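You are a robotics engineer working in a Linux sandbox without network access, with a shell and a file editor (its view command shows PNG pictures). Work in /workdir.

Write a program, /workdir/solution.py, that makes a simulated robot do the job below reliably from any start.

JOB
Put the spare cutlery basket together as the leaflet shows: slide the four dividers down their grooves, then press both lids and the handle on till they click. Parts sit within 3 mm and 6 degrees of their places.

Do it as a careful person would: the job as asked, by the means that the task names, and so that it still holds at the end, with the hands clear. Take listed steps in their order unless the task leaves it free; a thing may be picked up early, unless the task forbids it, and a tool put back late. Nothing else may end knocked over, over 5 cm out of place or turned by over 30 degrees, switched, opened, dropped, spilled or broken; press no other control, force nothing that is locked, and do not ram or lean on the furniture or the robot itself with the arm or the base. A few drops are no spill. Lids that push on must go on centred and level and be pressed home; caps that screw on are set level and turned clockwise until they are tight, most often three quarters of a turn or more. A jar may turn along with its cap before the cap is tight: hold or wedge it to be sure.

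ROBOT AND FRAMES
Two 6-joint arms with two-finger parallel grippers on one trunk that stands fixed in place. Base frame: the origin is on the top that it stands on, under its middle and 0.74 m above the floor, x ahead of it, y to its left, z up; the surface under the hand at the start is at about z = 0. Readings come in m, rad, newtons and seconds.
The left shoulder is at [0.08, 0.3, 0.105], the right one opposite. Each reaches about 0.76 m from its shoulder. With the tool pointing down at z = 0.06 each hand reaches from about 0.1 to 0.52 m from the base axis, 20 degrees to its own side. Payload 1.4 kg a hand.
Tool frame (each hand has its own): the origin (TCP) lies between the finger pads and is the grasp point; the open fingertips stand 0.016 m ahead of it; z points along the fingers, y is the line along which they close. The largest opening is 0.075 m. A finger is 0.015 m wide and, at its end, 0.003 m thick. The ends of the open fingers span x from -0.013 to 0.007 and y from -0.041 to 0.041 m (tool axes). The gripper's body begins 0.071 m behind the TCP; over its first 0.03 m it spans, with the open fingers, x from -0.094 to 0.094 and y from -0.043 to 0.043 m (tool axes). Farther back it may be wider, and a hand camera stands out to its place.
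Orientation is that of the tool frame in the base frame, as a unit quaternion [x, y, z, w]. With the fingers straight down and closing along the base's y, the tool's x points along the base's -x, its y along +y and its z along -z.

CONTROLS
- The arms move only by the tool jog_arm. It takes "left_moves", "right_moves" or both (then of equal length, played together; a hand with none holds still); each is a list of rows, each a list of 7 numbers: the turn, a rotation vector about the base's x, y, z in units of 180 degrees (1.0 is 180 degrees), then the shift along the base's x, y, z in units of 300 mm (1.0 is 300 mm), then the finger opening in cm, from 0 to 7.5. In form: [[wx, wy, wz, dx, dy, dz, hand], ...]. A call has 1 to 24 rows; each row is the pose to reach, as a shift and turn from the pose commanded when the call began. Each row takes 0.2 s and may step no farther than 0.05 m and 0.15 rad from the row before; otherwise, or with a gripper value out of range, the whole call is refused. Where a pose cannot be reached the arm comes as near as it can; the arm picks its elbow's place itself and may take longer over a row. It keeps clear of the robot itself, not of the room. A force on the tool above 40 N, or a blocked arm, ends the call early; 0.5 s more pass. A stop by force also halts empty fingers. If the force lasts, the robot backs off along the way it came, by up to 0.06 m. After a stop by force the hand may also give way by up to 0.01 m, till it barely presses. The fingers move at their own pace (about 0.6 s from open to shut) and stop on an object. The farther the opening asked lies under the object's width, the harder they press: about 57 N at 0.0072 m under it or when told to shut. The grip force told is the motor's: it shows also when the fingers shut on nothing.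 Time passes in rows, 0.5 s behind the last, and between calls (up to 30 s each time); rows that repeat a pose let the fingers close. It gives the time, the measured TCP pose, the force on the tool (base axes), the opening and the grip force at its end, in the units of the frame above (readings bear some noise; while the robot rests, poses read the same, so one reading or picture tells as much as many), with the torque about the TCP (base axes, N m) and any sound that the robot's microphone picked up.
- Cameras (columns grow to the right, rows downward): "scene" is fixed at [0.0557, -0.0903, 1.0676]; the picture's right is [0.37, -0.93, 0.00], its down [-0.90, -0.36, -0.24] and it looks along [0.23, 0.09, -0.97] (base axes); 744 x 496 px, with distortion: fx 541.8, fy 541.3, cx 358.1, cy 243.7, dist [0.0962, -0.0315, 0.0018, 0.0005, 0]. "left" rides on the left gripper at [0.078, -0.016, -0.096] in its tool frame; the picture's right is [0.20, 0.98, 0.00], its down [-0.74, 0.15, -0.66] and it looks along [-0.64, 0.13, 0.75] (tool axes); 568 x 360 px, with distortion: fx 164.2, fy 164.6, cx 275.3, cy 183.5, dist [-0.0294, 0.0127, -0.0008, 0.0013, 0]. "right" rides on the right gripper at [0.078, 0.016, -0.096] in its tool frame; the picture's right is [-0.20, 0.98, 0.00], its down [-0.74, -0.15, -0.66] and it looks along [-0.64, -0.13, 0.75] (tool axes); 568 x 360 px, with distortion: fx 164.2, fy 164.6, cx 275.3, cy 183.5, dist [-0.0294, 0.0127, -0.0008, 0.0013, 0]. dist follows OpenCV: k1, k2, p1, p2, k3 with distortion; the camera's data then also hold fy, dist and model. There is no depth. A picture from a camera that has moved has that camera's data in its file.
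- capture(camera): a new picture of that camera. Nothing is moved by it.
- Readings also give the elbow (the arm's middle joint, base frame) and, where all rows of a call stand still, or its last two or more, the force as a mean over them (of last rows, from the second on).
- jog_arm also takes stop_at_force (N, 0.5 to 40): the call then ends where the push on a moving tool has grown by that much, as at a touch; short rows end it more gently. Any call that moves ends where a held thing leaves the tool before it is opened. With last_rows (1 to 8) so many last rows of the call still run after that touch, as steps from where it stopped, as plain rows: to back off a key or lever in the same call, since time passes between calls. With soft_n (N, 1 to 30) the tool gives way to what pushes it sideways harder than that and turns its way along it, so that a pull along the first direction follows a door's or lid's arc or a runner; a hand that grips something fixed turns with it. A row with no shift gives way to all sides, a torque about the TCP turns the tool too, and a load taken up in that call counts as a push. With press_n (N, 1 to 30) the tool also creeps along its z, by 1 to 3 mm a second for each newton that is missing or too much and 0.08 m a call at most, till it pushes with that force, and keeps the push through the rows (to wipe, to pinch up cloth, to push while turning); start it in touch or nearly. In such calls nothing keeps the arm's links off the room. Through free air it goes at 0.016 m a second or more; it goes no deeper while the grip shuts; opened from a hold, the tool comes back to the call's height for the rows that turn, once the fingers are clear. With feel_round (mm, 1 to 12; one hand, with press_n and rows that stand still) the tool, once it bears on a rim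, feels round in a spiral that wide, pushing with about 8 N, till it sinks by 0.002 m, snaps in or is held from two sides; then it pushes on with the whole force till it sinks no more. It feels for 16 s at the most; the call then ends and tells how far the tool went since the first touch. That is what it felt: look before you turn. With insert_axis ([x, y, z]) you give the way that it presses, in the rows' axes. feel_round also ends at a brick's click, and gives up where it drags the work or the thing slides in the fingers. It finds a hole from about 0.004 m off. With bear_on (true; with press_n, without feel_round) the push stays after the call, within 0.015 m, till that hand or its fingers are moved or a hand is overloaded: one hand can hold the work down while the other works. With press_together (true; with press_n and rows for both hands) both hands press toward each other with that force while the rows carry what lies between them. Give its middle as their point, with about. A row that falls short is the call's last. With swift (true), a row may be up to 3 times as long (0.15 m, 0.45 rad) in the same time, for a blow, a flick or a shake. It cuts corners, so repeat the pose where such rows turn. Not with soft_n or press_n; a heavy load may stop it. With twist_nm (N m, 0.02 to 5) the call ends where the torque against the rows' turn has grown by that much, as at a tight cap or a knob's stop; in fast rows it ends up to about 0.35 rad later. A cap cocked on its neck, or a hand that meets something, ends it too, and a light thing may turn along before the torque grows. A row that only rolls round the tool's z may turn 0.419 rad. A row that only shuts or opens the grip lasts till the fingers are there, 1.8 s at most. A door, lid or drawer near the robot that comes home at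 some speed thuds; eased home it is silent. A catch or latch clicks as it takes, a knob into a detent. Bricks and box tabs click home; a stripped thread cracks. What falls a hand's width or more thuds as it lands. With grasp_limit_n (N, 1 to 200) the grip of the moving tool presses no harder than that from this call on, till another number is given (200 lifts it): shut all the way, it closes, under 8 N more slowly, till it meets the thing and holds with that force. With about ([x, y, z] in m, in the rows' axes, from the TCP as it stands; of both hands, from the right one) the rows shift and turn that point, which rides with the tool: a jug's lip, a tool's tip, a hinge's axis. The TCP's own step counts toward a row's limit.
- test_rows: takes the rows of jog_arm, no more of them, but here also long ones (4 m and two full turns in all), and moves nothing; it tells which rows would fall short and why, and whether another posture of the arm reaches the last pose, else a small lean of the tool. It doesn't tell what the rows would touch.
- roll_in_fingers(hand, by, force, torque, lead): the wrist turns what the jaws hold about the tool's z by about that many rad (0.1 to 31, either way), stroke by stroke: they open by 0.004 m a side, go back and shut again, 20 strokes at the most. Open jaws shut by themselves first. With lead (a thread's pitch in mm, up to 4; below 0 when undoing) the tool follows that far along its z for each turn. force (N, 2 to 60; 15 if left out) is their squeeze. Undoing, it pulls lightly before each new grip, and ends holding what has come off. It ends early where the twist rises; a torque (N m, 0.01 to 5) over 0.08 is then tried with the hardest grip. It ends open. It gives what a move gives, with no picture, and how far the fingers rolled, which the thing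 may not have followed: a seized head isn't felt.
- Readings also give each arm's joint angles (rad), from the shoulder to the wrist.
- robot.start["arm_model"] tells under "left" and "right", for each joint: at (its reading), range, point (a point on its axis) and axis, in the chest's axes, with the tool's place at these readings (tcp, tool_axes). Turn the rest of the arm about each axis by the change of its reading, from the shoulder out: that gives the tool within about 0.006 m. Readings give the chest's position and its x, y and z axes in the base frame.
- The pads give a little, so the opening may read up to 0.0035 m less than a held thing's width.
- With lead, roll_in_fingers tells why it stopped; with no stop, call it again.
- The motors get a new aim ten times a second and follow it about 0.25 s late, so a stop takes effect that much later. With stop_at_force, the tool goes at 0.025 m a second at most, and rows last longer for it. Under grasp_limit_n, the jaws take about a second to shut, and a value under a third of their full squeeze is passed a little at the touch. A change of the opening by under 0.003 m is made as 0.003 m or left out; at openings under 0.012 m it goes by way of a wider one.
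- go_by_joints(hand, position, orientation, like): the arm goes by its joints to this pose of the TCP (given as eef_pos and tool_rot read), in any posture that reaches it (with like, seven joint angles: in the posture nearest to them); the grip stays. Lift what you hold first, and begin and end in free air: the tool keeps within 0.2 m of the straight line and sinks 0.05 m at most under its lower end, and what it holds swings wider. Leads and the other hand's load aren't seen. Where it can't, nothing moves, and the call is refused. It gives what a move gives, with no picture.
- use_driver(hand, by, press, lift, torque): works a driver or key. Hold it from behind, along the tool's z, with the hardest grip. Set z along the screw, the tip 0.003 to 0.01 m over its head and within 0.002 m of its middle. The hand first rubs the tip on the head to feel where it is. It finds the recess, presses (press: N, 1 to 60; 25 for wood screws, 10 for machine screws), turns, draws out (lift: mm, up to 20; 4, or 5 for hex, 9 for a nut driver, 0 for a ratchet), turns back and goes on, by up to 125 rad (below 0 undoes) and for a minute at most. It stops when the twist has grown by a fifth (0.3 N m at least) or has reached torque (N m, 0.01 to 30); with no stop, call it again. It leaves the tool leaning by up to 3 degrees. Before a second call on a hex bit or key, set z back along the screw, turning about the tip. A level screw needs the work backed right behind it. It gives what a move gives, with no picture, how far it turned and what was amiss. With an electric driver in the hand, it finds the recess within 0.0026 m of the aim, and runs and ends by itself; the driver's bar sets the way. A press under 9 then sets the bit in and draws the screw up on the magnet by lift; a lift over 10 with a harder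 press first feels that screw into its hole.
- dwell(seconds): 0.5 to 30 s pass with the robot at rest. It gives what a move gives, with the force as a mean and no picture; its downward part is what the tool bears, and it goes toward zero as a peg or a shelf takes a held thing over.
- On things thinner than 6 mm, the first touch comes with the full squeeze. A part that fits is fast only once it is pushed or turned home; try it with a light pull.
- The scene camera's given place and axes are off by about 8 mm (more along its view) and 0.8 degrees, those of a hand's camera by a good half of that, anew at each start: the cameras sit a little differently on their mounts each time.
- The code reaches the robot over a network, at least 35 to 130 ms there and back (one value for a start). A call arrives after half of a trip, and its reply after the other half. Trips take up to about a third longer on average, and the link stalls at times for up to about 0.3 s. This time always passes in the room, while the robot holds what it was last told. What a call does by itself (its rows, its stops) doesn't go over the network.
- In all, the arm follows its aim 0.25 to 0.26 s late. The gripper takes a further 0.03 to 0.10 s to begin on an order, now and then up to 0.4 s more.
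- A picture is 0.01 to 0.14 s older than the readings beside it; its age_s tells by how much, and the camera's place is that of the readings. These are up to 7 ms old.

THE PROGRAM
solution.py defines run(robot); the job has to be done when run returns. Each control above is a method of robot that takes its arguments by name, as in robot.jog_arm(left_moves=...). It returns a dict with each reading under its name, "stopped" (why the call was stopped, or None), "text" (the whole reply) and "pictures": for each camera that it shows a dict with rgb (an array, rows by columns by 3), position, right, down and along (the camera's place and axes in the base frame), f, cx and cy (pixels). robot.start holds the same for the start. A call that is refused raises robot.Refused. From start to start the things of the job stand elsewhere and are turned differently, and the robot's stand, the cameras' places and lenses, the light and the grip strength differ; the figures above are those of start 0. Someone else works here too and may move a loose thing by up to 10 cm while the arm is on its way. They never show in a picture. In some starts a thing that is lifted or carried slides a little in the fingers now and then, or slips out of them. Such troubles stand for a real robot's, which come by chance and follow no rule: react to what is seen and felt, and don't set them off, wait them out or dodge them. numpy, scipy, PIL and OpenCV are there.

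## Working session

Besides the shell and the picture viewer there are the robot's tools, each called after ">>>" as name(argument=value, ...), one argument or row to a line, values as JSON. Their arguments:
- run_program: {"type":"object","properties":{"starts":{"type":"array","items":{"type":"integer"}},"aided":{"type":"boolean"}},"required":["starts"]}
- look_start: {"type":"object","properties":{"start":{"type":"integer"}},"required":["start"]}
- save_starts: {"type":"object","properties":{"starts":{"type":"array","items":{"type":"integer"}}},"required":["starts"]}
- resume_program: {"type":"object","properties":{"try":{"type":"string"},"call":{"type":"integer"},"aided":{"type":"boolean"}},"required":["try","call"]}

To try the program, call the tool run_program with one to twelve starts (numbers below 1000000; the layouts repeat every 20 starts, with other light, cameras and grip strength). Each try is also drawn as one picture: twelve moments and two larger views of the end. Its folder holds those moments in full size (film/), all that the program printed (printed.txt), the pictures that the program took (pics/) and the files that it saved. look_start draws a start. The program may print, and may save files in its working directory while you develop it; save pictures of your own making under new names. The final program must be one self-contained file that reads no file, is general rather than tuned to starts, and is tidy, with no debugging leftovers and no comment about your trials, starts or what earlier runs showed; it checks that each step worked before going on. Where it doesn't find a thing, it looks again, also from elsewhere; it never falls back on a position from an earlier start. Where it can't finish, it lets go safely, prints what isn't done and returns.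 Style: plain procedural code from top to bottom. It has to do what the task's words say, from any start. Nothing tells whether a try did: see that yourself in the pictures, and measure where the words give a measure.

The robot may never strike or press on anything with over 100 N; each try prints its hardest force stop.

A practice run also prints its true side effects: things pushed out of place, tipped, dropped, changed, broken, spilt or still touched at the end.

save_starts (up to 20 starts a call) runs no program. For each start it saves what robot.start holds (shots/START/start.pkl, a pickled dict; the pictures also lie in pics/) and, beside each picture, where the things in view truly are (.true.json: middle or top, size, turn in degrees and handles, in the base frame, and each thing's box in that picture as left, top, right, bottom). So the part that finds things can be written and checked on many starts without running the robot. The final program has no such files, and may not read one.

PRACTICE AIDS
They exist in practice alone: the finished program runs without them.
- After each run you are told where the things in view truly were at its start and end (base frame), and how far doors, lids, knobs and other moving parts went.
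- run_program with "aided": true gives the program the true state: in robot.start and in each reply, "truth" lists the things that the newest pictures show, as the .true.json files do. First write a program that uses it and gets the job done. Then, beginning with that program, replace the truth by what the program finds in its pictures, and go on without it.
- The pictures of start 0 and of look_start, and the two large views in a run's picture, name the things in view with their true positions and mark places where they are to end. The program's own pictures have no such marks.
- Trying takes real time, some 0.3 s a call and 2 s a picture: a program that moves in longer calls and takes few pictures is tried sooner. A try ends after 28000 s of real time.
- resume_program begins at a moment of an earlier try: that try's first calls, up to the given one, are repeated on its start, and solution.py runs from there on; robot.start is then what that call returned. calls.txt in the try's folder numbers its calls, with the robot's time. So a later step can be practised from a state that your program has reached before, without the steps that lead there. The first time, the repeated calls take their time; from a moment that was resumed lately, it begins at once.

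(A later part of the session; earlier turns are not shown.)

View /workdir/runs/003_start0/film.png

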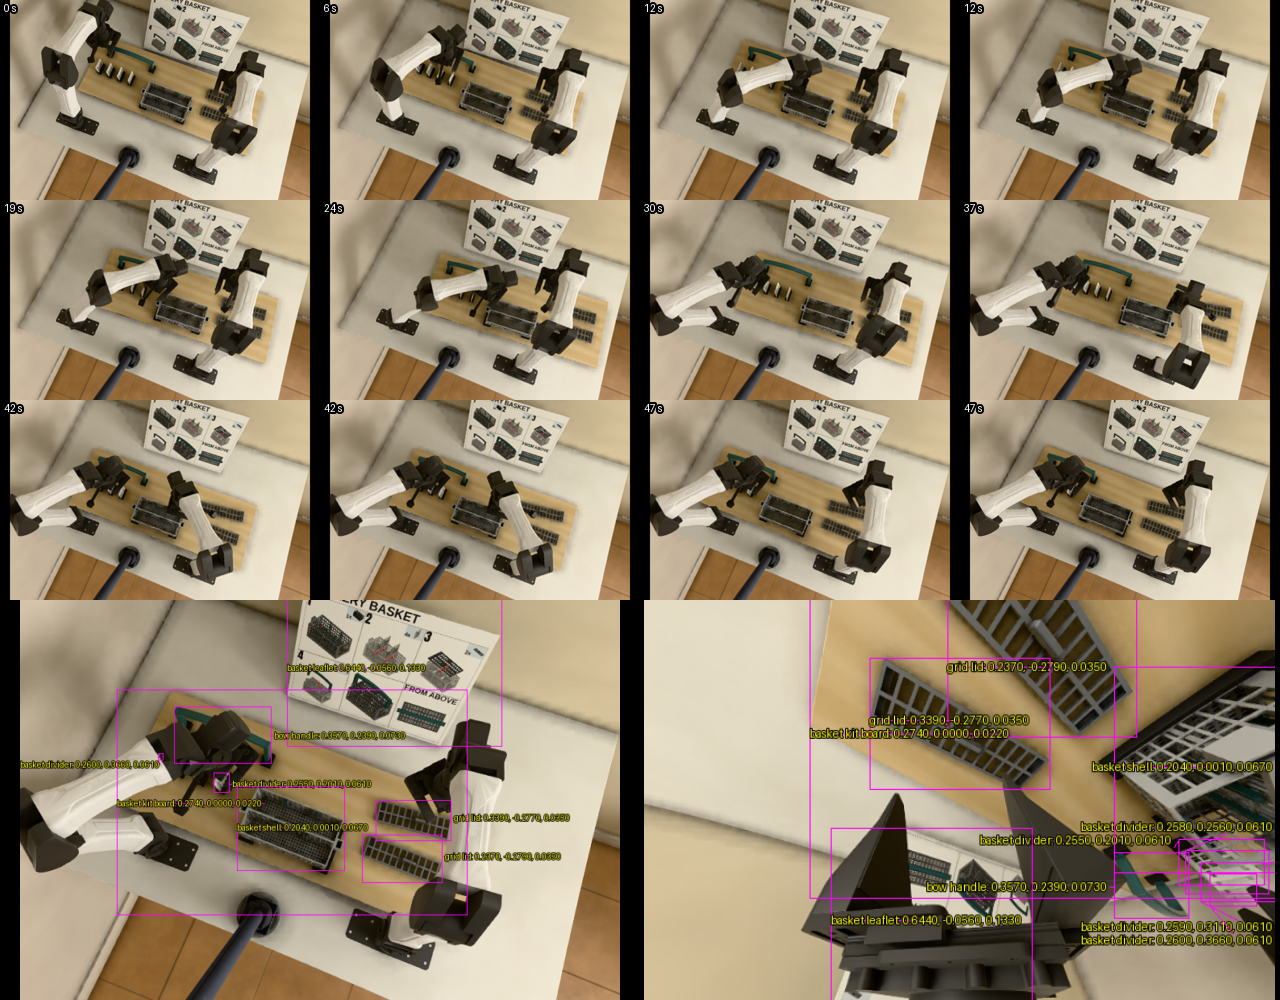

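```bash
cd /workdir; cat > kin.py <<'EOF'
import numpy as np
from scipy.spatial.transform import Rotation as Rot
DOWN=np.array([[-1,0,0],[0,1,0],[0,0,-1.]])
def rv(v): return Rot.from_rotvec(v).as_matrix()
def RR(yaw,pitch=0,roll=0):
    # pitch>0 : fingers lean forward (away from camera side)
    return Rot.from_euler('z',yaw,degrees=True).as_matrix()@Rot.from_euler('y',-pitch,degrees=True).as_matrix()@Rot.from_euler('x',roll,degrees=True).as_matrix()@DOWN
J=[0,1,3,4,5,6]
class Arm:
    def __init__(s,st,h):
        m=st['arm_model'][h]; c=np.array(st['chest position'])
        s.at=np.array(m['at'])[J]; s.rng=np.array(m['range'])[J]; s.pt=np.array(m['point'])[J]+c; s.ax=np.array(m['axis'])[J]
        s.ax/=np.linalg.norm(s.ax,axis=1)[:,None]
        s.tcp=np.array(m['tcp'])+c; s.R=Rot.from_matrix(np.array(m['tool_axes']).T).as_matrix()
    def fk(s,q):
        R=np.eye(3);t=np.zeros(3);A=[];P=[]
        for i in range(6):
            A.append(R@s.ax[i]);P.append(R@s.pt[i]+t)
            Ri=rv(s.ax[i]*(q[i]-s.at[i]))
            t=t+R@(s.pt[i]-Ri@s.pt[i]);R=R@Ri
        p=R@s.tcp+t
        A=np.array(A);P=np.array(P)
        return p,R@s.R,np.vstack([np.cross(A,p-P).T,A.T])
    def ik(s,p,R,q=None):
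        q=s.at.copy() if q is None else q.copy()
        for it in range(60):
            p1,R1,Jm=s.fk(q)
            e=np.r_[p-p1,Rot.from_matrix(R@R1.T).as_rotvec()]
            if np.abs(e).max()<1e-5: break
            d=np.linalg.solve(Jm.T@Jm+1e-5*np.eye(6),Jm.T@e)
            q+=d*min(1,0.3/np.abs(d).max())
        m=np.minimum(q-s.rng[:,0],s.rng[:,1]-q)
        return q,(m.min() if np.abs(e).max()<1e-3 else -9)
EOF
python3 - <<'EOF'
import pickle,numpy as np
from kin import *
np.set_printoptions(precision=3,suppress=True,linewidth=200)
st=pickle.load(open('shots/0/start.pkl','rb'))
A={h:Arm(st,h) for h in('left','right')}
log=pickle.load(open('runs/003_start0/log.pkl','rb'))
for l in log:
    h=l['h'];r=l['r'];q=np.array(r[h+'_joint angles'])[J]
    p,R,_=A[h].fk(q)
    print(h,(p-r[h+'_eef_pos'])*1e3,Rot.from_matrix(R@Rot.from_quat(r[h+'_tool_rot']).as_matrix().T).as_rotvec(degrees=True))
def zmax(h,x,y,R):
    zs=[z for z in np.arange(0.03,0.4,0.005) if A[h].ik(np.array([x,y,z]),R)[1]>0.02]
    return (round(float(min(zs)),3),round(float(max(zs)),3)) if zs else None
for sx in (0.243,0.293):
  for sy in (-0.115,-0.065,0.035):
    print(sx,sy)
    for pit in (0,15,30):
        print('   div pitch',pit,[zmax('left',sx+dx,sy+dy,RR(0,pit)) for dx in(-.027,.027) for dy in(-.035,.035)],'handle',zmax('left',sx,sy,RR(-90,pit)),'lid',zmax('right',sx,sy,RR(90,pit)))
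EOF
```

```text
left [ 0.071 -0.179 -0.026] [-0.089 -0.026  0.057]
right [0.352 0.095 0.321] [-0.026 -0.035 -0.001]
left [ 0.18  -0.241  0.114] [ 0.106 -0.045 -0.001]
left [-0.165  0.357 -0.357] [0.05  0.155 0.063]
left [-0.081 -0.31   0.145] [-0.029 -0.022  0.131]
left [0.248 0.069 0.35 ] [-0.011  0.09   0.042]
left [ 0.124 -0.025  0.003] [-0.105 -0.034  0.105]
left [0.285 0.288 0.405] [-0.044 -0.052  0.065]
left [-0.198 -0.025  0.185] [-0.009 -0.032  0.046]
left [-0.211 -0.358 -0.041] [ 0.052  0.006 -0.068]
left [ 0.173 -0.115 -0.017] [ 0.087 -0.022 -0.044]
left [-0.25   0.194  0.235] [ 0.005 -0.013 -0.022]
left [-0.017  0.156  0.36 ] [-0.052 -0.054 -0.014]
left [-0.148  0.018 -0.244] [0.028 0.045 0.031]
left [ 0.071 -0.225 -0.483] [-0.026  0.063  0.042]
right [-0.288 -0.427 -0.051] [-0.065  0.127  0.004]
right [-0.098 -0.478  0.067] [-0.022  0.048 -0.123]
right [-0.093 -0.004  0.134] [-0.076  0.092 -0.021]
right [-0.188 -0.132  0.377] [-0.026 -0.026  0.03 ]
right [-0.082  0.322  0.107] [ 0.032 -0.022  0.089]
right [0.233 0.094 0.07 ] [ 0.071 -0.079 -0.029]
right [ 0.214 -0.41  -0.057] [-0.174  0.067  0.05 ]
right [-0.065 -0.135  0.481] [ 0.07  -0.109 -0.149]
0.243 -0.115
   div pitch 0 [(0.03, 0.05), (0.03, 0.12), None, (0.03, 0.095)] handle (0.03, 0.045) lid (0.03, 0.17)
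   div pitch 15 [(0.03, 0.09), (0.03, 0.15), (0.03, 0.065), (0.03, 0.14)] handle (0.03, 0.15) lid (0.03, 0.215)
   div pitch 30 [(0.03, 0.12), (0.03, 0.18), (0.03, 0.115), (0.03, 0.185)] handle (0.03, 0.235) lid (0.03, 0.255)
0.243 -0.065
   div pitch 0 [(0.03, 0.105), (0.03, 0.145), (0.03, 0.075), (0.03, 0.125)] handle (0.03, 0.1) lid (0.03, 0.165)
   div pitch 15 [(0.03, 0.135), (0.03, 0.18), (0.03, 0.125), (0.03, 0.175)] handle (0.03, 0.185) lid (0.03, 0.215)
   div pitch 30 [(0.03, 0.165), (0.03, 0.205), (0.03, 0.17), (0.03, 0.215)] handle (0.03, 0.26) lid (0.03, 0.27)
0.243 0.035
   div pitch 0 [(0.03, 0.155), (0.03, 0.17), (0.03, 0.14), (0.03, 0.16)] handle (0.03, 0.155) lid (0.03, 0.125)
   div pitch 15 [(0.03, 0.19), (0.03, 0.205), (0.03, 0.185), (0.03, 0.21)] handle (0.03, 0.215) lid (0.03, 0.2)
   div pitch 30 [(0.03, 0.215), (0.03, 0.235), (0.03, 0.23), (0.03, 0.255)] handle (0.03, 0.275) lid (0.03, 0.27)
0.293 -0.115
   div pitch 0 [None, (0.03, 0.095), None, (0.03, 0.055)] handle None lid (0.03, 0.165)
   div pitch 15 [(0.03, 0.07), (0.03, 0.145), None, (0.03, 0.125)] handle (0.03, 0.125) lid (0.03, 0.205)
   div pitch 30 [(0.03, 0.12), (0.03, 0.185), (0.03, 0.095), (0.03, 0.18)] handle (0.03, 0.21) lid (0.03, 0.245)
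0.293 -0.065
   div pitch 0 [(0.03, 0.075), (0.03, 0.13), (0.03, 0.03), (0.03, 0.1)] handle (0.03, 0.08) lid (0.03, 0.155)
   div pitch 15 [(0.03, 0.125), (0.03, 0.175), (0.03, 0.105), (0.03, 0.16)] handle (0.03, 0.165) lid (0.03, 0.205)
   div pitch 30 [(0.03, 0.17), (0.03, 0.215), (0.03, 0.16), (0.03, 0.215)] handle (0.03, 0.24) lid (0.03, 0.255)
0.293 0.035
   div pitch 0 [(0.03, 0.145), (0.03, 0.165), (0.03, 0.12), (0.03, 0.145)] handle (0.03, 0.145) lid (0.03, 0.105)
   div pitch 15 [(0.03, 0.185), (0.03, 0.21), (0.03, 0.175), (0.03, 0.205)] handle (0.03, 0.205) lid (0.03, 0.18)
   div pitch 30 [(0.03, 0.23), (0.03, 0.25), (0.03, 0.23), (0.03, 0.26)] handle (0.03, 0.26) lid (0.03, 0.25)
```

```bash
cd /workdir; python3 - <<'EOF'
import pickle,numpy as np
from kin import *
st=pickle.load(open('shots/0/start.pkl','rb'))
A={h:Arm(st,h) for h in('left','right')}
def zmax(h,x,y,R):
    q=None;best=None
    for z in np.arange(0.08,0.32,0.01):
        q1,m=A[h].ik(np.array([x,y,z]),R,q)
        if m>0.02: best=round(float(z),3);q=q1
    return best
print('left zmax by pitch 15,30,40,50,60,70,80')
for x in (0.216,0.27,0.32,0.343):
  for y in (-0.19,-0.15,-0.135,-0.10,-0.08,-0.03):
    print(x,y,[zmax('left',x,y,RR(0,p)) for p in (15,30,40,50,60,70,80)],'roll10',[zmax('left',x,y,RR(0,p,-10)) for p in (15,30,40,50)])
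print('pick')
for x in (0.293,0.343):
  for y in (0.085,0.2,0.3,0.4):
    print(x,y,[(zmax('left',x,y,RR(0,p)),round(A['left'].ik(np.array([x,y,0.088]),RR(0,p))[1],2)) for p in (0,15,30,40,50,60)])
EOF
```

```text
left zmax by pitch 15,30,40,50,60,70,80
0.216 -0.19 [None, None, 0.09, 0.11, 0.12, 0.14, 0.14] roll10 [0.11, 0.15, 0.17, 0.2]
0.216 -0.15 [0.09, 0.12, 0.14, 0.16, 0.18, 0.19, 0.19] roll10 [0.16, 0.19, 0.21, 0.24]
0.216 -0.135 [0.1, 0.14, 0.15, 0.17, 0.19, 0.2, 0.2] roll10 [0.17, 0.2, 0.23, 0.25]
0.216 -0.1 [0.13, 0.16, 0.18, 0.2, 0.22, 0.23, 0.23] roll10 [0.2, 0.23, 0.25, 0.28]
0.216 -0.08 [0.15, 0.18, 0.2, 0.21, 0.23, 0.24, 0.24] roll10 [0.21, 0.24, 0.26, 0.29]
0.216 -0.03 [0.18, 0.2, 0.22, 0.24, 0.25, 0.26, 0.26] roll10 [0.23, 0.26, 0.28, 0.31]
0.27 -0.19 [None, None, 0.08, 0.12, 0.15, 0.19, 0.25] roll10 [0.08, 0.13, 0.17, 0.2]
0.27 -0.15 [None, 0.11, 0.15, 0.18, 0.21, 0.25, 0.3] roll10 [0.14, 0.18, 0.21, 0.25]
0.27 -0.135 [0.09, 0.13, 0.16, 0.19, 0.23, 0.27, 0.31] roll10 [0.15, 0.2, 0.23, 0.26]
0.27 -0.1 [0.12, 0.17, 0.2, 0.23, 0.26, 0.3, 0.31] roll10 [0.18, 0.23, 0.26, 0.29]
0.27 -0.08 [0.14, 0.18, 0.21, 0.24, 0.27, 0.31, 0.31] roll10 [0.2, 0.24, 0.27, 0.3]
0.27 -0.03 [0.17, 0.21, 0.24, 0.27, 0.31, 0.31, 0.31] roll10 [0.22, 0.26, 0.29, 0.31]
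0.32 -0.19 [None, None, None, 0.11, 0.15, 0.21, 0.28] roll10 [None, 0.1, 0.15, 0.19]
0.32 -0.15 [None, 0.09, 0.14, 0.18, 0.22, 0.27, 0.31] roll10 [0.11, 0.17, 0.2, 0.24]
0.32 -0.135 [None, 0.12, 0.16, 0.2, 0.24, 0.28, 0.31] roll10 [0.13, 0.18, 0.22, 0.26]
0.32 -0.1 [0.1, 0.16, 0.2, 0.23, 0.28, 0.31, 0.31] roll10 [0.16, 0.22, 0.25, 0.29]
0.32 -0.08 [0.12, 0.18, 0.21, 0.25, 0.29, 0.31, 0.31] roll10 [0.18, 0.23, 0.27, 0.3]
0.32 -0.03 [0.16, 0.21, 0.25, 0.29, 0.31, 0.31, 0.31] roll10 [0.21, 0.26, 0.3, 0.31]
0.343 -0.19 [None, None, None, 0.1, 0.15, 0.21, 0.28] roll10 [None, 0.09, 0.13, 0.18]
0.343 -0.15 [None, 0.08, 0.13, 0.17, 0.22, 0.27, 0.31] roll10 [0.08, 0.15, 0.19, 0.23]
0.343 -0.135 [None, 0.1, 0.15, 0.19, 0.24, 0.29, 0.31] roll10 [0.11, 0.17, 0.21, 0.25]
0.343 -0.1 [0.08, 0.15, 0.19, 0.23, 0.28, 0.31, 0.31] roll10 [0.15, 0.21, 0.24, 0.28]
0.343 -0.08 [0.11, 0.17, 0.21, 0.25, 0.3, 0.31, 0.31] roll10 [0.17, 0.22, 0.26, 0.3]
0.343 -0.03 [0.15, 0.21, 0.25, 0.29, 0.31, 0.31, 0.31] roll10 [0.2, 0.25, 0.29, 0.31]
pick
0.293 0.085 [(0.16, np.float64(0.32)), (0.21, np.float64(0.54)), (0.26, np.float64(0.75)), (0.29, np.float64(0.9)), (0.31, np.float64(0.77)), (0.31, np.float64(0.63))]
0.293 0.2 [(0.17, np.float64(0.36)), (0.22, np.float64(0.59)), (0.28, np.float64(0.76)), (0.31, np.float64(0.62)), (0.31, np.float64(0.47)), (0.31, np.float64(0.32))]
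0.293 0.3 [(0.17, np.float64(0.37)), (0.23, np.float64(0.59)), (0.29, np.float64(0.68)), (0.31, np.float64(0.54)), (0.31, np.float64(0.39)), (0.31, np.float64(0.24))]
0.293 0.4 [(0.17, np.float64(0.36)), (0.22, np.float64(0.59)), (0.28, np.float64(0.76)), (0.31, np.float64(0.62)), (0.31, np.float64(0.47)), (0.31, np.float64(0.32))]
0.343 0.085 [(0.14, np.float64(0.25)), (0.2, np.float64(0.52)), (0.26, np.float64(0.79)), (0.3, np.float64(0.98)), (0.31, np.float64(0.84)), (0.31, np.float64(0.68))]
0.343 0.2 [(0.16, np.float64(0.33)), (0.22, np.float64(0.6)), (0.29, np.float64(0.88)), (0.31, np.float64(0.72)), (0.31, np.float64(0.56)), (0.31, np.float64(0.39))]
0.343 0.3 [(0.16, np.float64(0.34)), (0.23, np.float64(0.62)), (0.3, np.float64(0.82)), (0.31, np.float64(0.65)), (0.31, np.float64(0.48)), (0.31, np.float64(0.3))]
0.343 0.4 [(0.16, np.float64(0.33)), (0.22, np.float64(0.6)), (0.29, np.float64(0.88)), (0.31, np.float64(0.72)), (0.31, np.float64(0.56)), (0.31, np.float64(0.39))]
```

```bash
cd /workdir; cat > devlib.py <<'EOF'
import numpy as np, pickle
from scipy.spatial.transform import Rotation as Rot
EOF
sed -n '3,$p' kin.py >> devlib.py
cat >> devlib.py <<'EOF'
class Dev:
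    def __init__(s,robot):
        s.robot=robot; st=robot.start; s.r=st
        s.A={h:Arm(st,h) for h in('left','right')}
        s.cmd={h:s.meas(h) for h in('left','right')}
        s.g={h:7.5 for h in('left','right')}
        s.log=[]
    def meas(s,h): return [np.array(s.r[h+'_eef_pos']),Rot.from_quat(s.r[h+'_tool_rot']).as_matrix()]
    def move(s,h,p,R,g=None,hold=2,step=0.025,rstep=0.1,**kw):
        if g is not None: s.g[h]=g
        p=np.array(p,float)
        while True:
            p0,R0=s.cmd[h]; dp=p-p0; w=Rot.from_matrix(R@R0.T).as_rotvec()
            n=int(max(1,np.ceil(np.linalg.norm(dp)/step),np.ceil(np.linalg.norm(w)/rstep)))
            m=min(n,24-hold)
            q=np.array(s.r[h+'_joint angles'])[J]
            for k in range(1,n+1):
                q,mg=s.A[h].ik(p0+dp*k/n,rv(w*k/n)@R0,q)
                if mg<0.02: raise RuntimeError(f'unreachable {h} {p} {k}/{n} {q}')
            rows=[list(w*k/n/np.pi)+list(dp*k/n/0.3)+[s.g[h]] for k in range(1,m+1)]
            rows+= [rows[-1]]*hold
            s.r=r=s.robot.jog_arm(**{h+'_moves':rows},**kw)
            s.cmd[h]=[p0+dp*m/n,rv(w*m/n)@R0]
            if 'out of reach' in r['text'] or r['stopped']:
                print(r['text']); s.cmd[h]=s.meas(h); break
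            if m==n: break
        e=Rot.from_matrix(s.meas(h)[1]@R.T).as_rotvec(degrees=True)
        print(h,np.round(p,3),'err mm',np.round((s.meas(h)[0]-p)*1e3,1),'deg',np.round(e,1),r['stopped'],r[h+'_contact_force'],r[h+'_finger_gap'],r[h+'_grip_force'],r.get('sound',''))
        return r
    def shot(s,h):
        c=s.robot.capture(camera=h)
        s.log.append(dict(h=h,r={k:v for k,v in s.r.items() if k!='pictures'},pic=c['pictures'][h],truth=c.get('truth'),cmd=s.cmd.get(h)))
        return c['pictures'][h]
    def save(s): pickle.dump(s.log,open('log.pkl','wb'))
EOF
cat > body.py <<'EOF'
def run(robot):
    d=Dev(robot)
    t=robot.start['truth']
    t=t['things'] if isinstance(t,dict) else t
    S=np.array([x['centre'] for x in t if x['name']=='basket shell'][0]);S[2]=0
    try:
        for h in ('left','right'):
            p,R=d.cmd[h]; d.move(h,[p[0],p[1],0.145],RR(0,8)); d.move(h,[p[0],p[1],0.2],RR(0,25)); d.shot(h)
        for p,R in [([0.10,0.28,0.19],RR(0,15)),([0.05,0.2,0.15],RR(0,30)),([0.05,0.2,0.125],RR(0,40)),([0.05,0.2,0.16],RR(0,20)),([0.05,0.2,0.16],RR(-45,20)),([0.05,0.25,0.15],RR(-90,10)),([0.05,0.18,0.135],RR(-90,10)),([0.145,0.24,0.16],RR(-90,20)),([0.0,0.1,0.17],RR(-90,20)),
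                ([0.0,0.0,0.15],RR(-90,20)),([0.0,-0.05,0.135],RR(-90,20)),([0.02,0.0,0.14],RR(-45,10)),([0.06,0.035,0.14],RR(0,10)),([0.06,0.035,0.135],RR(0,-5)),([0.027,0.035,0.175],RR(0,30)),([-0.027,0.035,0.175],RR(0,30)),([0.027,-0.035,0.175],RR(0,35)),([0.09,0.0,0.15],RR(0,12)),([0.08,0.12,0.14],RR(0,0)),([0.05,0.2,0.2],RR(0,25))]:
            d.move('left',S+p,R); d.shot('left')
        for p,R in [([0.10,-0.28,0.12],RR(0,0)),([0.10,-0.28,0.075],RR(0,0)),([0.035,-0.28,0.075],RR(0,0)),([0.035,-0.28,0.075],RR(45,0)),([0.035,-0.28,0.075],RR(90,0)),([0.035,-0.24,0.075],RR(90,0)),([0.08,-0.24,0.16],RR(90,10)),([0.0,-0.1,0.16],RR(90,15)),([0.0,-0.05,0.135],RR(90,5)),([0.0,0.0,0.16],RR(90,20)),([0.05,-0.02,0.14],RR(30,10)),([0.05,-0.2,0.2],RR(45,25))]:
            d.move('right',S+p,R); d.shot('right')
    finally: d.save()
EOF
cat devlib.py body.py > solution.py
```

```text
(no output)
```

>>> run_program(
  starts=[4],
  aided=true,
)

```text
start 4: the program crashed; ended at 34 s after 32 calls; force stops 0; side effects: none; picture: runs/004_start4/film.png
truly, at the start (base frame, m): basket divider middle [0.293, 0.185, 0.061], turned -90.0 degrees; basket divider middle [0.293, 0.24, 0.061], turned -90.0 degrees; basket divider middle [0.293, 0.295, 0.061], turned -90.0 degrees; basket divider middle [0.293, 0.35, 0.061], turned -90.0 degrees; grid lid middle [0.278, -0.295, 0.035], turned -90.0 degrees; grid lid middle [0.368, -0.295, 0.035], turned -90.0 degrees; bow handle middle [0.388, 0.225, 0.073], turned -90.0 degrees; basket kit board middle [0.313, -0.015, 0.022], turned -90.0 degrees; basket shell middle [0.243, -0.015, 0.067], turned -90.0 degrees; basket leaflet middle [0.595, -0.005, 0.133], turned -90.0 degrees
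truly, at the end (base frame, m): basket divider middle [0.293, 0.185, 0.061], turned -90.0 degrees; basket divider middle [0.293, 0.24, 0.061], turned -90.0 degrees; basket divider middle [0.293, 0.295, 0.061], turned -90.0 degrees; basket divider middle [0.293, 0.35, 0.061], turned -90.0 degrees; grid lid middle [0.278, -0.295, 0.035], turned -90.0 degrees; grid lid middle [0.368, -0.295, 0.035], turned -90.0 degrees; bow handle middle [0.388, 0.225, 0.073], turned -90.0 degrees; basket shell middle [0.243, -0.015, 0.067], turned -90.0 degrees; basket kit board middle [0.313, -0.015, 0.022], turned -90.0 degrees; basket leaflet middle [0.595, -0.005, 0.133], turned -90.0 degrees
left [0.306 0.297 0.145] err mm [ 0.3 -1.   0.7] deg [-0.   0.2  0.2] None [1.4, 1.2, 1.4] 0.0751 0.0 
left [0.306 0.297 0.2  ] err mm [ 0.4 -1.3  0.7] deg [-0.1  0.2  0.1] None [0.9, 0.3, 1.4] 0.0751 0.0 
right [ 0.397 -0.297  0.145] err mm [ 2.1  0.3 -1.3] deg [-0.   0.4  0.1] None [2.8, 0.5, 1.2] 0.0751 0.0 
right [ 0.397 -0.297  0.2  ] err mm [ 1.5  1.3 -0.2] deg [-0.   0.2  0.1] None [2.0, -0.4, 1.0] 0.0751 0.1 
left [0.343 0.265 0.19 ] err mm [ 1.3 -0.7  0.7] deg [-0.2 -0.2 -0. ] None [-5.9, 0.5, -4.9] 0.0751 0.1 
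left [0.293 0.185 0.15 ] err mm [1.6 1.1 0.5] deg [0.  0.3 0. ] None [1.2, -0.4, 0.4] 0.0751 0.0 
left [0.293 0.185 0.125] err mm [0.  0.6 0.6] deg [0.1 0.2 0. ] None [1.9, -0.3, 1.5] 0.0751 0.1 
left [0.293 0.185 0.16 ] err mm [-1.   1.8  0.9] deg [ 0.3 -0.3  0.1] None [-1.7, 0.7, -0.8] 0.0751 0.1 
left [0.293 0.185 0.16 ] err mm [-0.2 -0.4  0.3] deg [ 0.2 -0.3  0.1] None [0.5, -0.4, 1.9] 0.0751 0.0 
left [0.293 0.235 0.15 ] err mm [-0.9 -1.2 -1. ] deg [-0.1 -0.2  0.1] None [-0.5, -0.8, 0.0] 0.0751 0.1 
left [0.293 0.165 0.135] err mm [-2.3  2.6 -1.4] deg [-0.1  0.3  0.1] None [-0.8, 1.2, -0.8] 0.0751 0.0 
left [0.388 0.225 0.16 ] err mm [-2.1  0.4 -1.9] deg [ 0.2 -0.4 -0. ] None [-2.4, -1.0, -1.8] 0.0751 0.1 
left [0.243 0.085 0.17 ] err mm [ 0.5 -1.9 -0.9] deg [-0.   0.1 -0.1] None [2.3, -0.2, 0.7] 0.0751 0.0 
left [ 0.243 -0.015  0.15 ] err mm [-0.1  2.4 -0.6] deg [-0.  -0.  -0.1] None [-0.9, 1.6, -1.0] 0.0751 0.1 
left [ 0.243 -0.065  0.135] err mm [-1.6  2.4 -0.7] deg [-0.  -0.  -0.1] None [0.1, 2.3, -0.4] 0.0751 0.1 
left [ 0.263 -0.015  0.14 ] err mm [-2.1 -0.5  1. ] deg [-0.2 -0.1 -0.2] None [-1.3, 2.5, -1.0] 0.0751 0.1 
left [0.303 0.02  0.14 ] err mm [-0.2 -0.4 -2.4] deg [ 0.2  0.4 -0.4] None [0.6, -1.6, -0.4] 0.0751 0.1 
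Traceback (most recent call last):
  File "solution.py", line 78, in run
    d.move('left',S+p,R); d.shot('left')
    ~~~~~~^^^^^^^^^^^^^^
  File "solution.py", line 52, in move
    if mg<0.02: raise RuntimeError(f'unreachable {h} {p} {k}/{n} {q}')
                ^^^^^^^^^^^^^^^^^^^^^^^^^^^^^^^^^^^^^^^^^^^^^^^^^^^^^^
RuntimeError: unreachable left [0.303 0.02  0.135] 3/3 [0.74836627 0.59655594 1.02605287 1.58305058 1.51152312 0.74638256]
```

```bash
cd /workdir; python3 - <<'EOF'
s=open('body.py').read()
s=s.replace("            d.move('left',S+p,R); d.shot('left')","            try: d.move('left',S+p,R); d.shot('left')\n            except RuntimeError as e: print(e)")
s=s.replace("            d.move('right',S+p,R); d.shot('right')","            try: d.move('right',S+p,R); d.shot('right')\n            except RuntimeError as e: print(e)")
s=s.replace("([0.06,0.035,0.135],RR(0,-5))","([0.06,0.035,0.135],RR(0,3))")
open('body.py','w').write(s)
EOF
cat devlib.py body.py > solution.py
```

```text
(no output)
```

>>> run_program(
  starts=[4],
  aided=true,
)

```text
start 4: the program ran to its end; ended at 73 s after 70 calls; force stops 0; side effects: none; picture: runs/005_start4/film.png
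truly, at the start (base frame, m): basket divider middle [0.293, 0.185, 0.061], turned -90.0 degrees; basket divider middle [0.293, 0.24, 0.061], turned -90.0 degrees; basket divider middle [0.293, 0.295, 0.061], turned -90.0 degrees; basket divider middle [0.293, 0.35, 0.061], turned -90.0 degrees; grid lid middle [0.278, -0.295, 0.035], turned -90.0 degrees; grid lid middle [0.368, -0.295, 0.035], turned -90.0 degrees; bow handle middle [0.388, 0.225, 0.073], turned -90.0 degrees; basket kit board middle [0.313, -0.015, 0.022], turned -90.0 degrees; basket shell middle [0.243, -0.015, 0.067], turned -90.0 degrees; basket leaflet middle [0.595, -0.005, 0.133], turned -90.0 degrees
truly, at the end (base frame, m): basket divider middle [0.293, 0.185, 0.061], turned -90.0 degrees; basket divider middle [0.293, 0.24, 0.061], turned -90.0 degrees; basket divider middle [0.293, 0.295, 0.061], turned -90.0 degrees; basket divider middle [0.293, 0.35, 0.061], turned -90.0 degrees; grid lid middle [0.278, -0.295, 0.035], turned -90.0 degrees; grid lid middle [0.368, -0.295, 0.035], turned -90.0 degrees; bow handle middle [0.388, 0.225, 0.073], turned -90.0 degrees; basket shell middle [0.243, -0.015, 0.067], turned -90.0 degrees; basket kit board middle [0.313, -0.015, 0.022], turned -90.0 degrees; basket leaflet middle [0.595, -0.005, 0.133], turned -90.0 degrees
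8] deg [-0.1  0.4 -0.2] None [2.2, -0.3, 0.7] 0.0751 0.0 
left [ 0.243 -0.015  0.15 ] err mm [-0.2  2.1 -0.6] deg [-0.   0.3 -0.2] None [-1.0, 3.0, -1.1] 0.0751 0.0 
left [ 0.243 -0.065  0.135] err mm [-1.5  2.2 -1.1] deg [-0.   0.3 -0.2] None [-1.3, 4.0, -1.6] 0.0751 0.1 
left [ 0.263 -0.015  0.14 ] err mm [-2.7 -0.4  1.2] deg [-0.3  0.  -0.4] None [-2.5, 1.7, -0.8] 0.0751 0.0 
left [0.303 0.02  0.14 ] err mm [ 0.5 -1.  -1.7] deg [ 0.   0.  -0.3] None [-1.3, 1.3, -2.3] 0.0751 0.0 
left [0.303 0.02  0.135] err mm [ 0.4 -0.1  0.4] deg [-0.1 -0.6  0.1] None [4.2, -6.6, 3.9] 0.0751 0.1 
left [0.27  0.02  0.175] err mm [ 0.2  1.2 -0.4] deg [0.2 0.3 0.1] None [1.7, -1.9, 0.6] 0.0751 0.0 
left [0.216 0.02  0.175] err mm [ 1.1 -0.6 -0.3] deg [-0.1  0.2  0.1] None [2.0, -1.1, 1.8] 0.0751 0.0 
left [ 0.27  -0.05   0.175] err mm [-2.1 -1.5  0.7] deg [-0.2  0.2 -0.1] None [0.0, 1.6, -0.2] 0.0751 0.0 
left [ 0.333 -0.015  0.15 ] err mm [-2.  -1.2  2.2] deg [-0.4 -0.5  0.1] None [-1.5, 2.0, -1.4] 0.0751 0.0 
left [0.323 0.105 0.14 ] err mm [-2.8  2.5 -1.5] deg [0.5 0.  0.2] None [2.1, -2.3, 1.5] 0.0751 0.1 
left [0.293 0.185 0.2  ] err mm [ 0.1  0.2 -2.3] deg [-0.   0.5  0.2] None [1.3, -1.9, 0.9] 0.0751 0.0 
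right [ 0.343 -0.295  0.12 ] err mm [2.4 0.1 2.5] deg [ 0.  -0.3  0.1] None [0.6, -0.2, 1.6] 0.0751 0.0 
right [ 0.343 -0.295  0.075] err mm [ 0.  -0.5  2.8] deg [ 0.  -0.2 -0.1] None [0.8, 0.0, 1.9] 0.0751 0.1 
right [ 0.278 -0.295  0.075] err mm [-1.  -0.4  0.7] deg [0.  0.3 0. ] None [1.8, -0.1, 0.3] 0.0751 0.1 
right [ 0.278 -0.295  0.075] err mm [0.9 0.3 0.1] deg [ 0.1  0.1 -0.4] None [2.1, 0.5, 0.9] 0.0751 0.1 
right [ 0.278 -0.295  0.075] err mm [2.3 0.4 1.2] deg [-0.  -0.5 -0.4] None [-0.1, 0.2, 0.7] 0.0751 0.0 
right [ 0.278 -0.255  0.075] err mm [-3.1 -1.3 -0.9] deg [0.  0.2 0.2] None [-1.7, -1.7, -0.7] 0.0751 0.0 
right [ 0.323 -0.255  0.16 ] err mm [-1.4  0.2 -0.6] deg [-0.4 -0.3 -0.1] None [-2.5, 0.6, -1.3] 0.0751 0.1 
right [ 0.243 -0.115  0.16 ] err mm [-0.4  1.4 -0.9] deg [-0.1 -0.   0.1] None [1.2, -0.1, 0.0] 0.0751 0.0 
right [ 0.243 -0.065  0.135] err mm [-0.4 -0.4 -0.2] deg [0.4 0.1 0.2] None [-3.2, -6.9, -3.7] 0.0751 0.1 
right [ 0.243 -0.015  0.16 ] err mm [ 1.2 -1.7 -4. ] deg [-1.   0.5  0.2] None [0.1, -0.4, -1.6] 0.0751 0.0 
right [ 0.293 -0.035  0.14 ] err mm [-1.3  0.   0.6] deg [ 0.1 -0.1  0.5] None [-1.1, -1.2, -0.5] 0.0751 0.2 
right [ 0.293 -0.215  0.2  ] err mm [ 2.4 -0.3  1.9] deg [ 0.   0.1 -0.2] None [0.4, 0.6, -0.4] 0.0751 0.0
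```

```bash
cd /workdir; cat > sheet.py <<'EOF'
import pickle,sys,numpy as np,cv2
def sheet(ims,out,cols=3,labels=None,scale=1):
    ims=[cv2.resize(i,None,fx=scale,fy=scale,interpolation=cv2.INTER_CUBIC) if scale!=1 else i for i in ims]
    h=max(i.shape[0] for i in ims);w=max(i.shape[1] for i in ims)
    rows=(len(ims)+cols-1)//cols
    W=np.zeros((rows*h,cols*w,3),np.uint8)
    for k,i in enumerate(ims):
        i=np.ascontiguousarray(i).copy()
        cv2.putText(i,str(labels[k] if labels else k),(4,18),0,0.6,(255,255,0),2)
        W[(k//cols)*h:(k//cols)*h+i.shape[0],(k%cols)*w:(k%cols)*w+i.shape[1]]=i
    cv2.imwrite(out,W[...,::-1])
if __name__=='__main__':
    log=pickle.load(open(sys.argv[1],'rb'));a,b=int(sys.argv[2]),int(sys.argv[3])
    idx=list(range(a,min(b,len(log))))
    sheet([log[i]['pic']['rgb'] for i in idx],sys.argv[4],3,idx)
EOF
python3 sheet.py runs/005_start4/log.pkl 2 20 v/a.png; python3 sheet.py runs/005_start4/log.pkl 22 34 v/b.png
```

```text
(no output)
```

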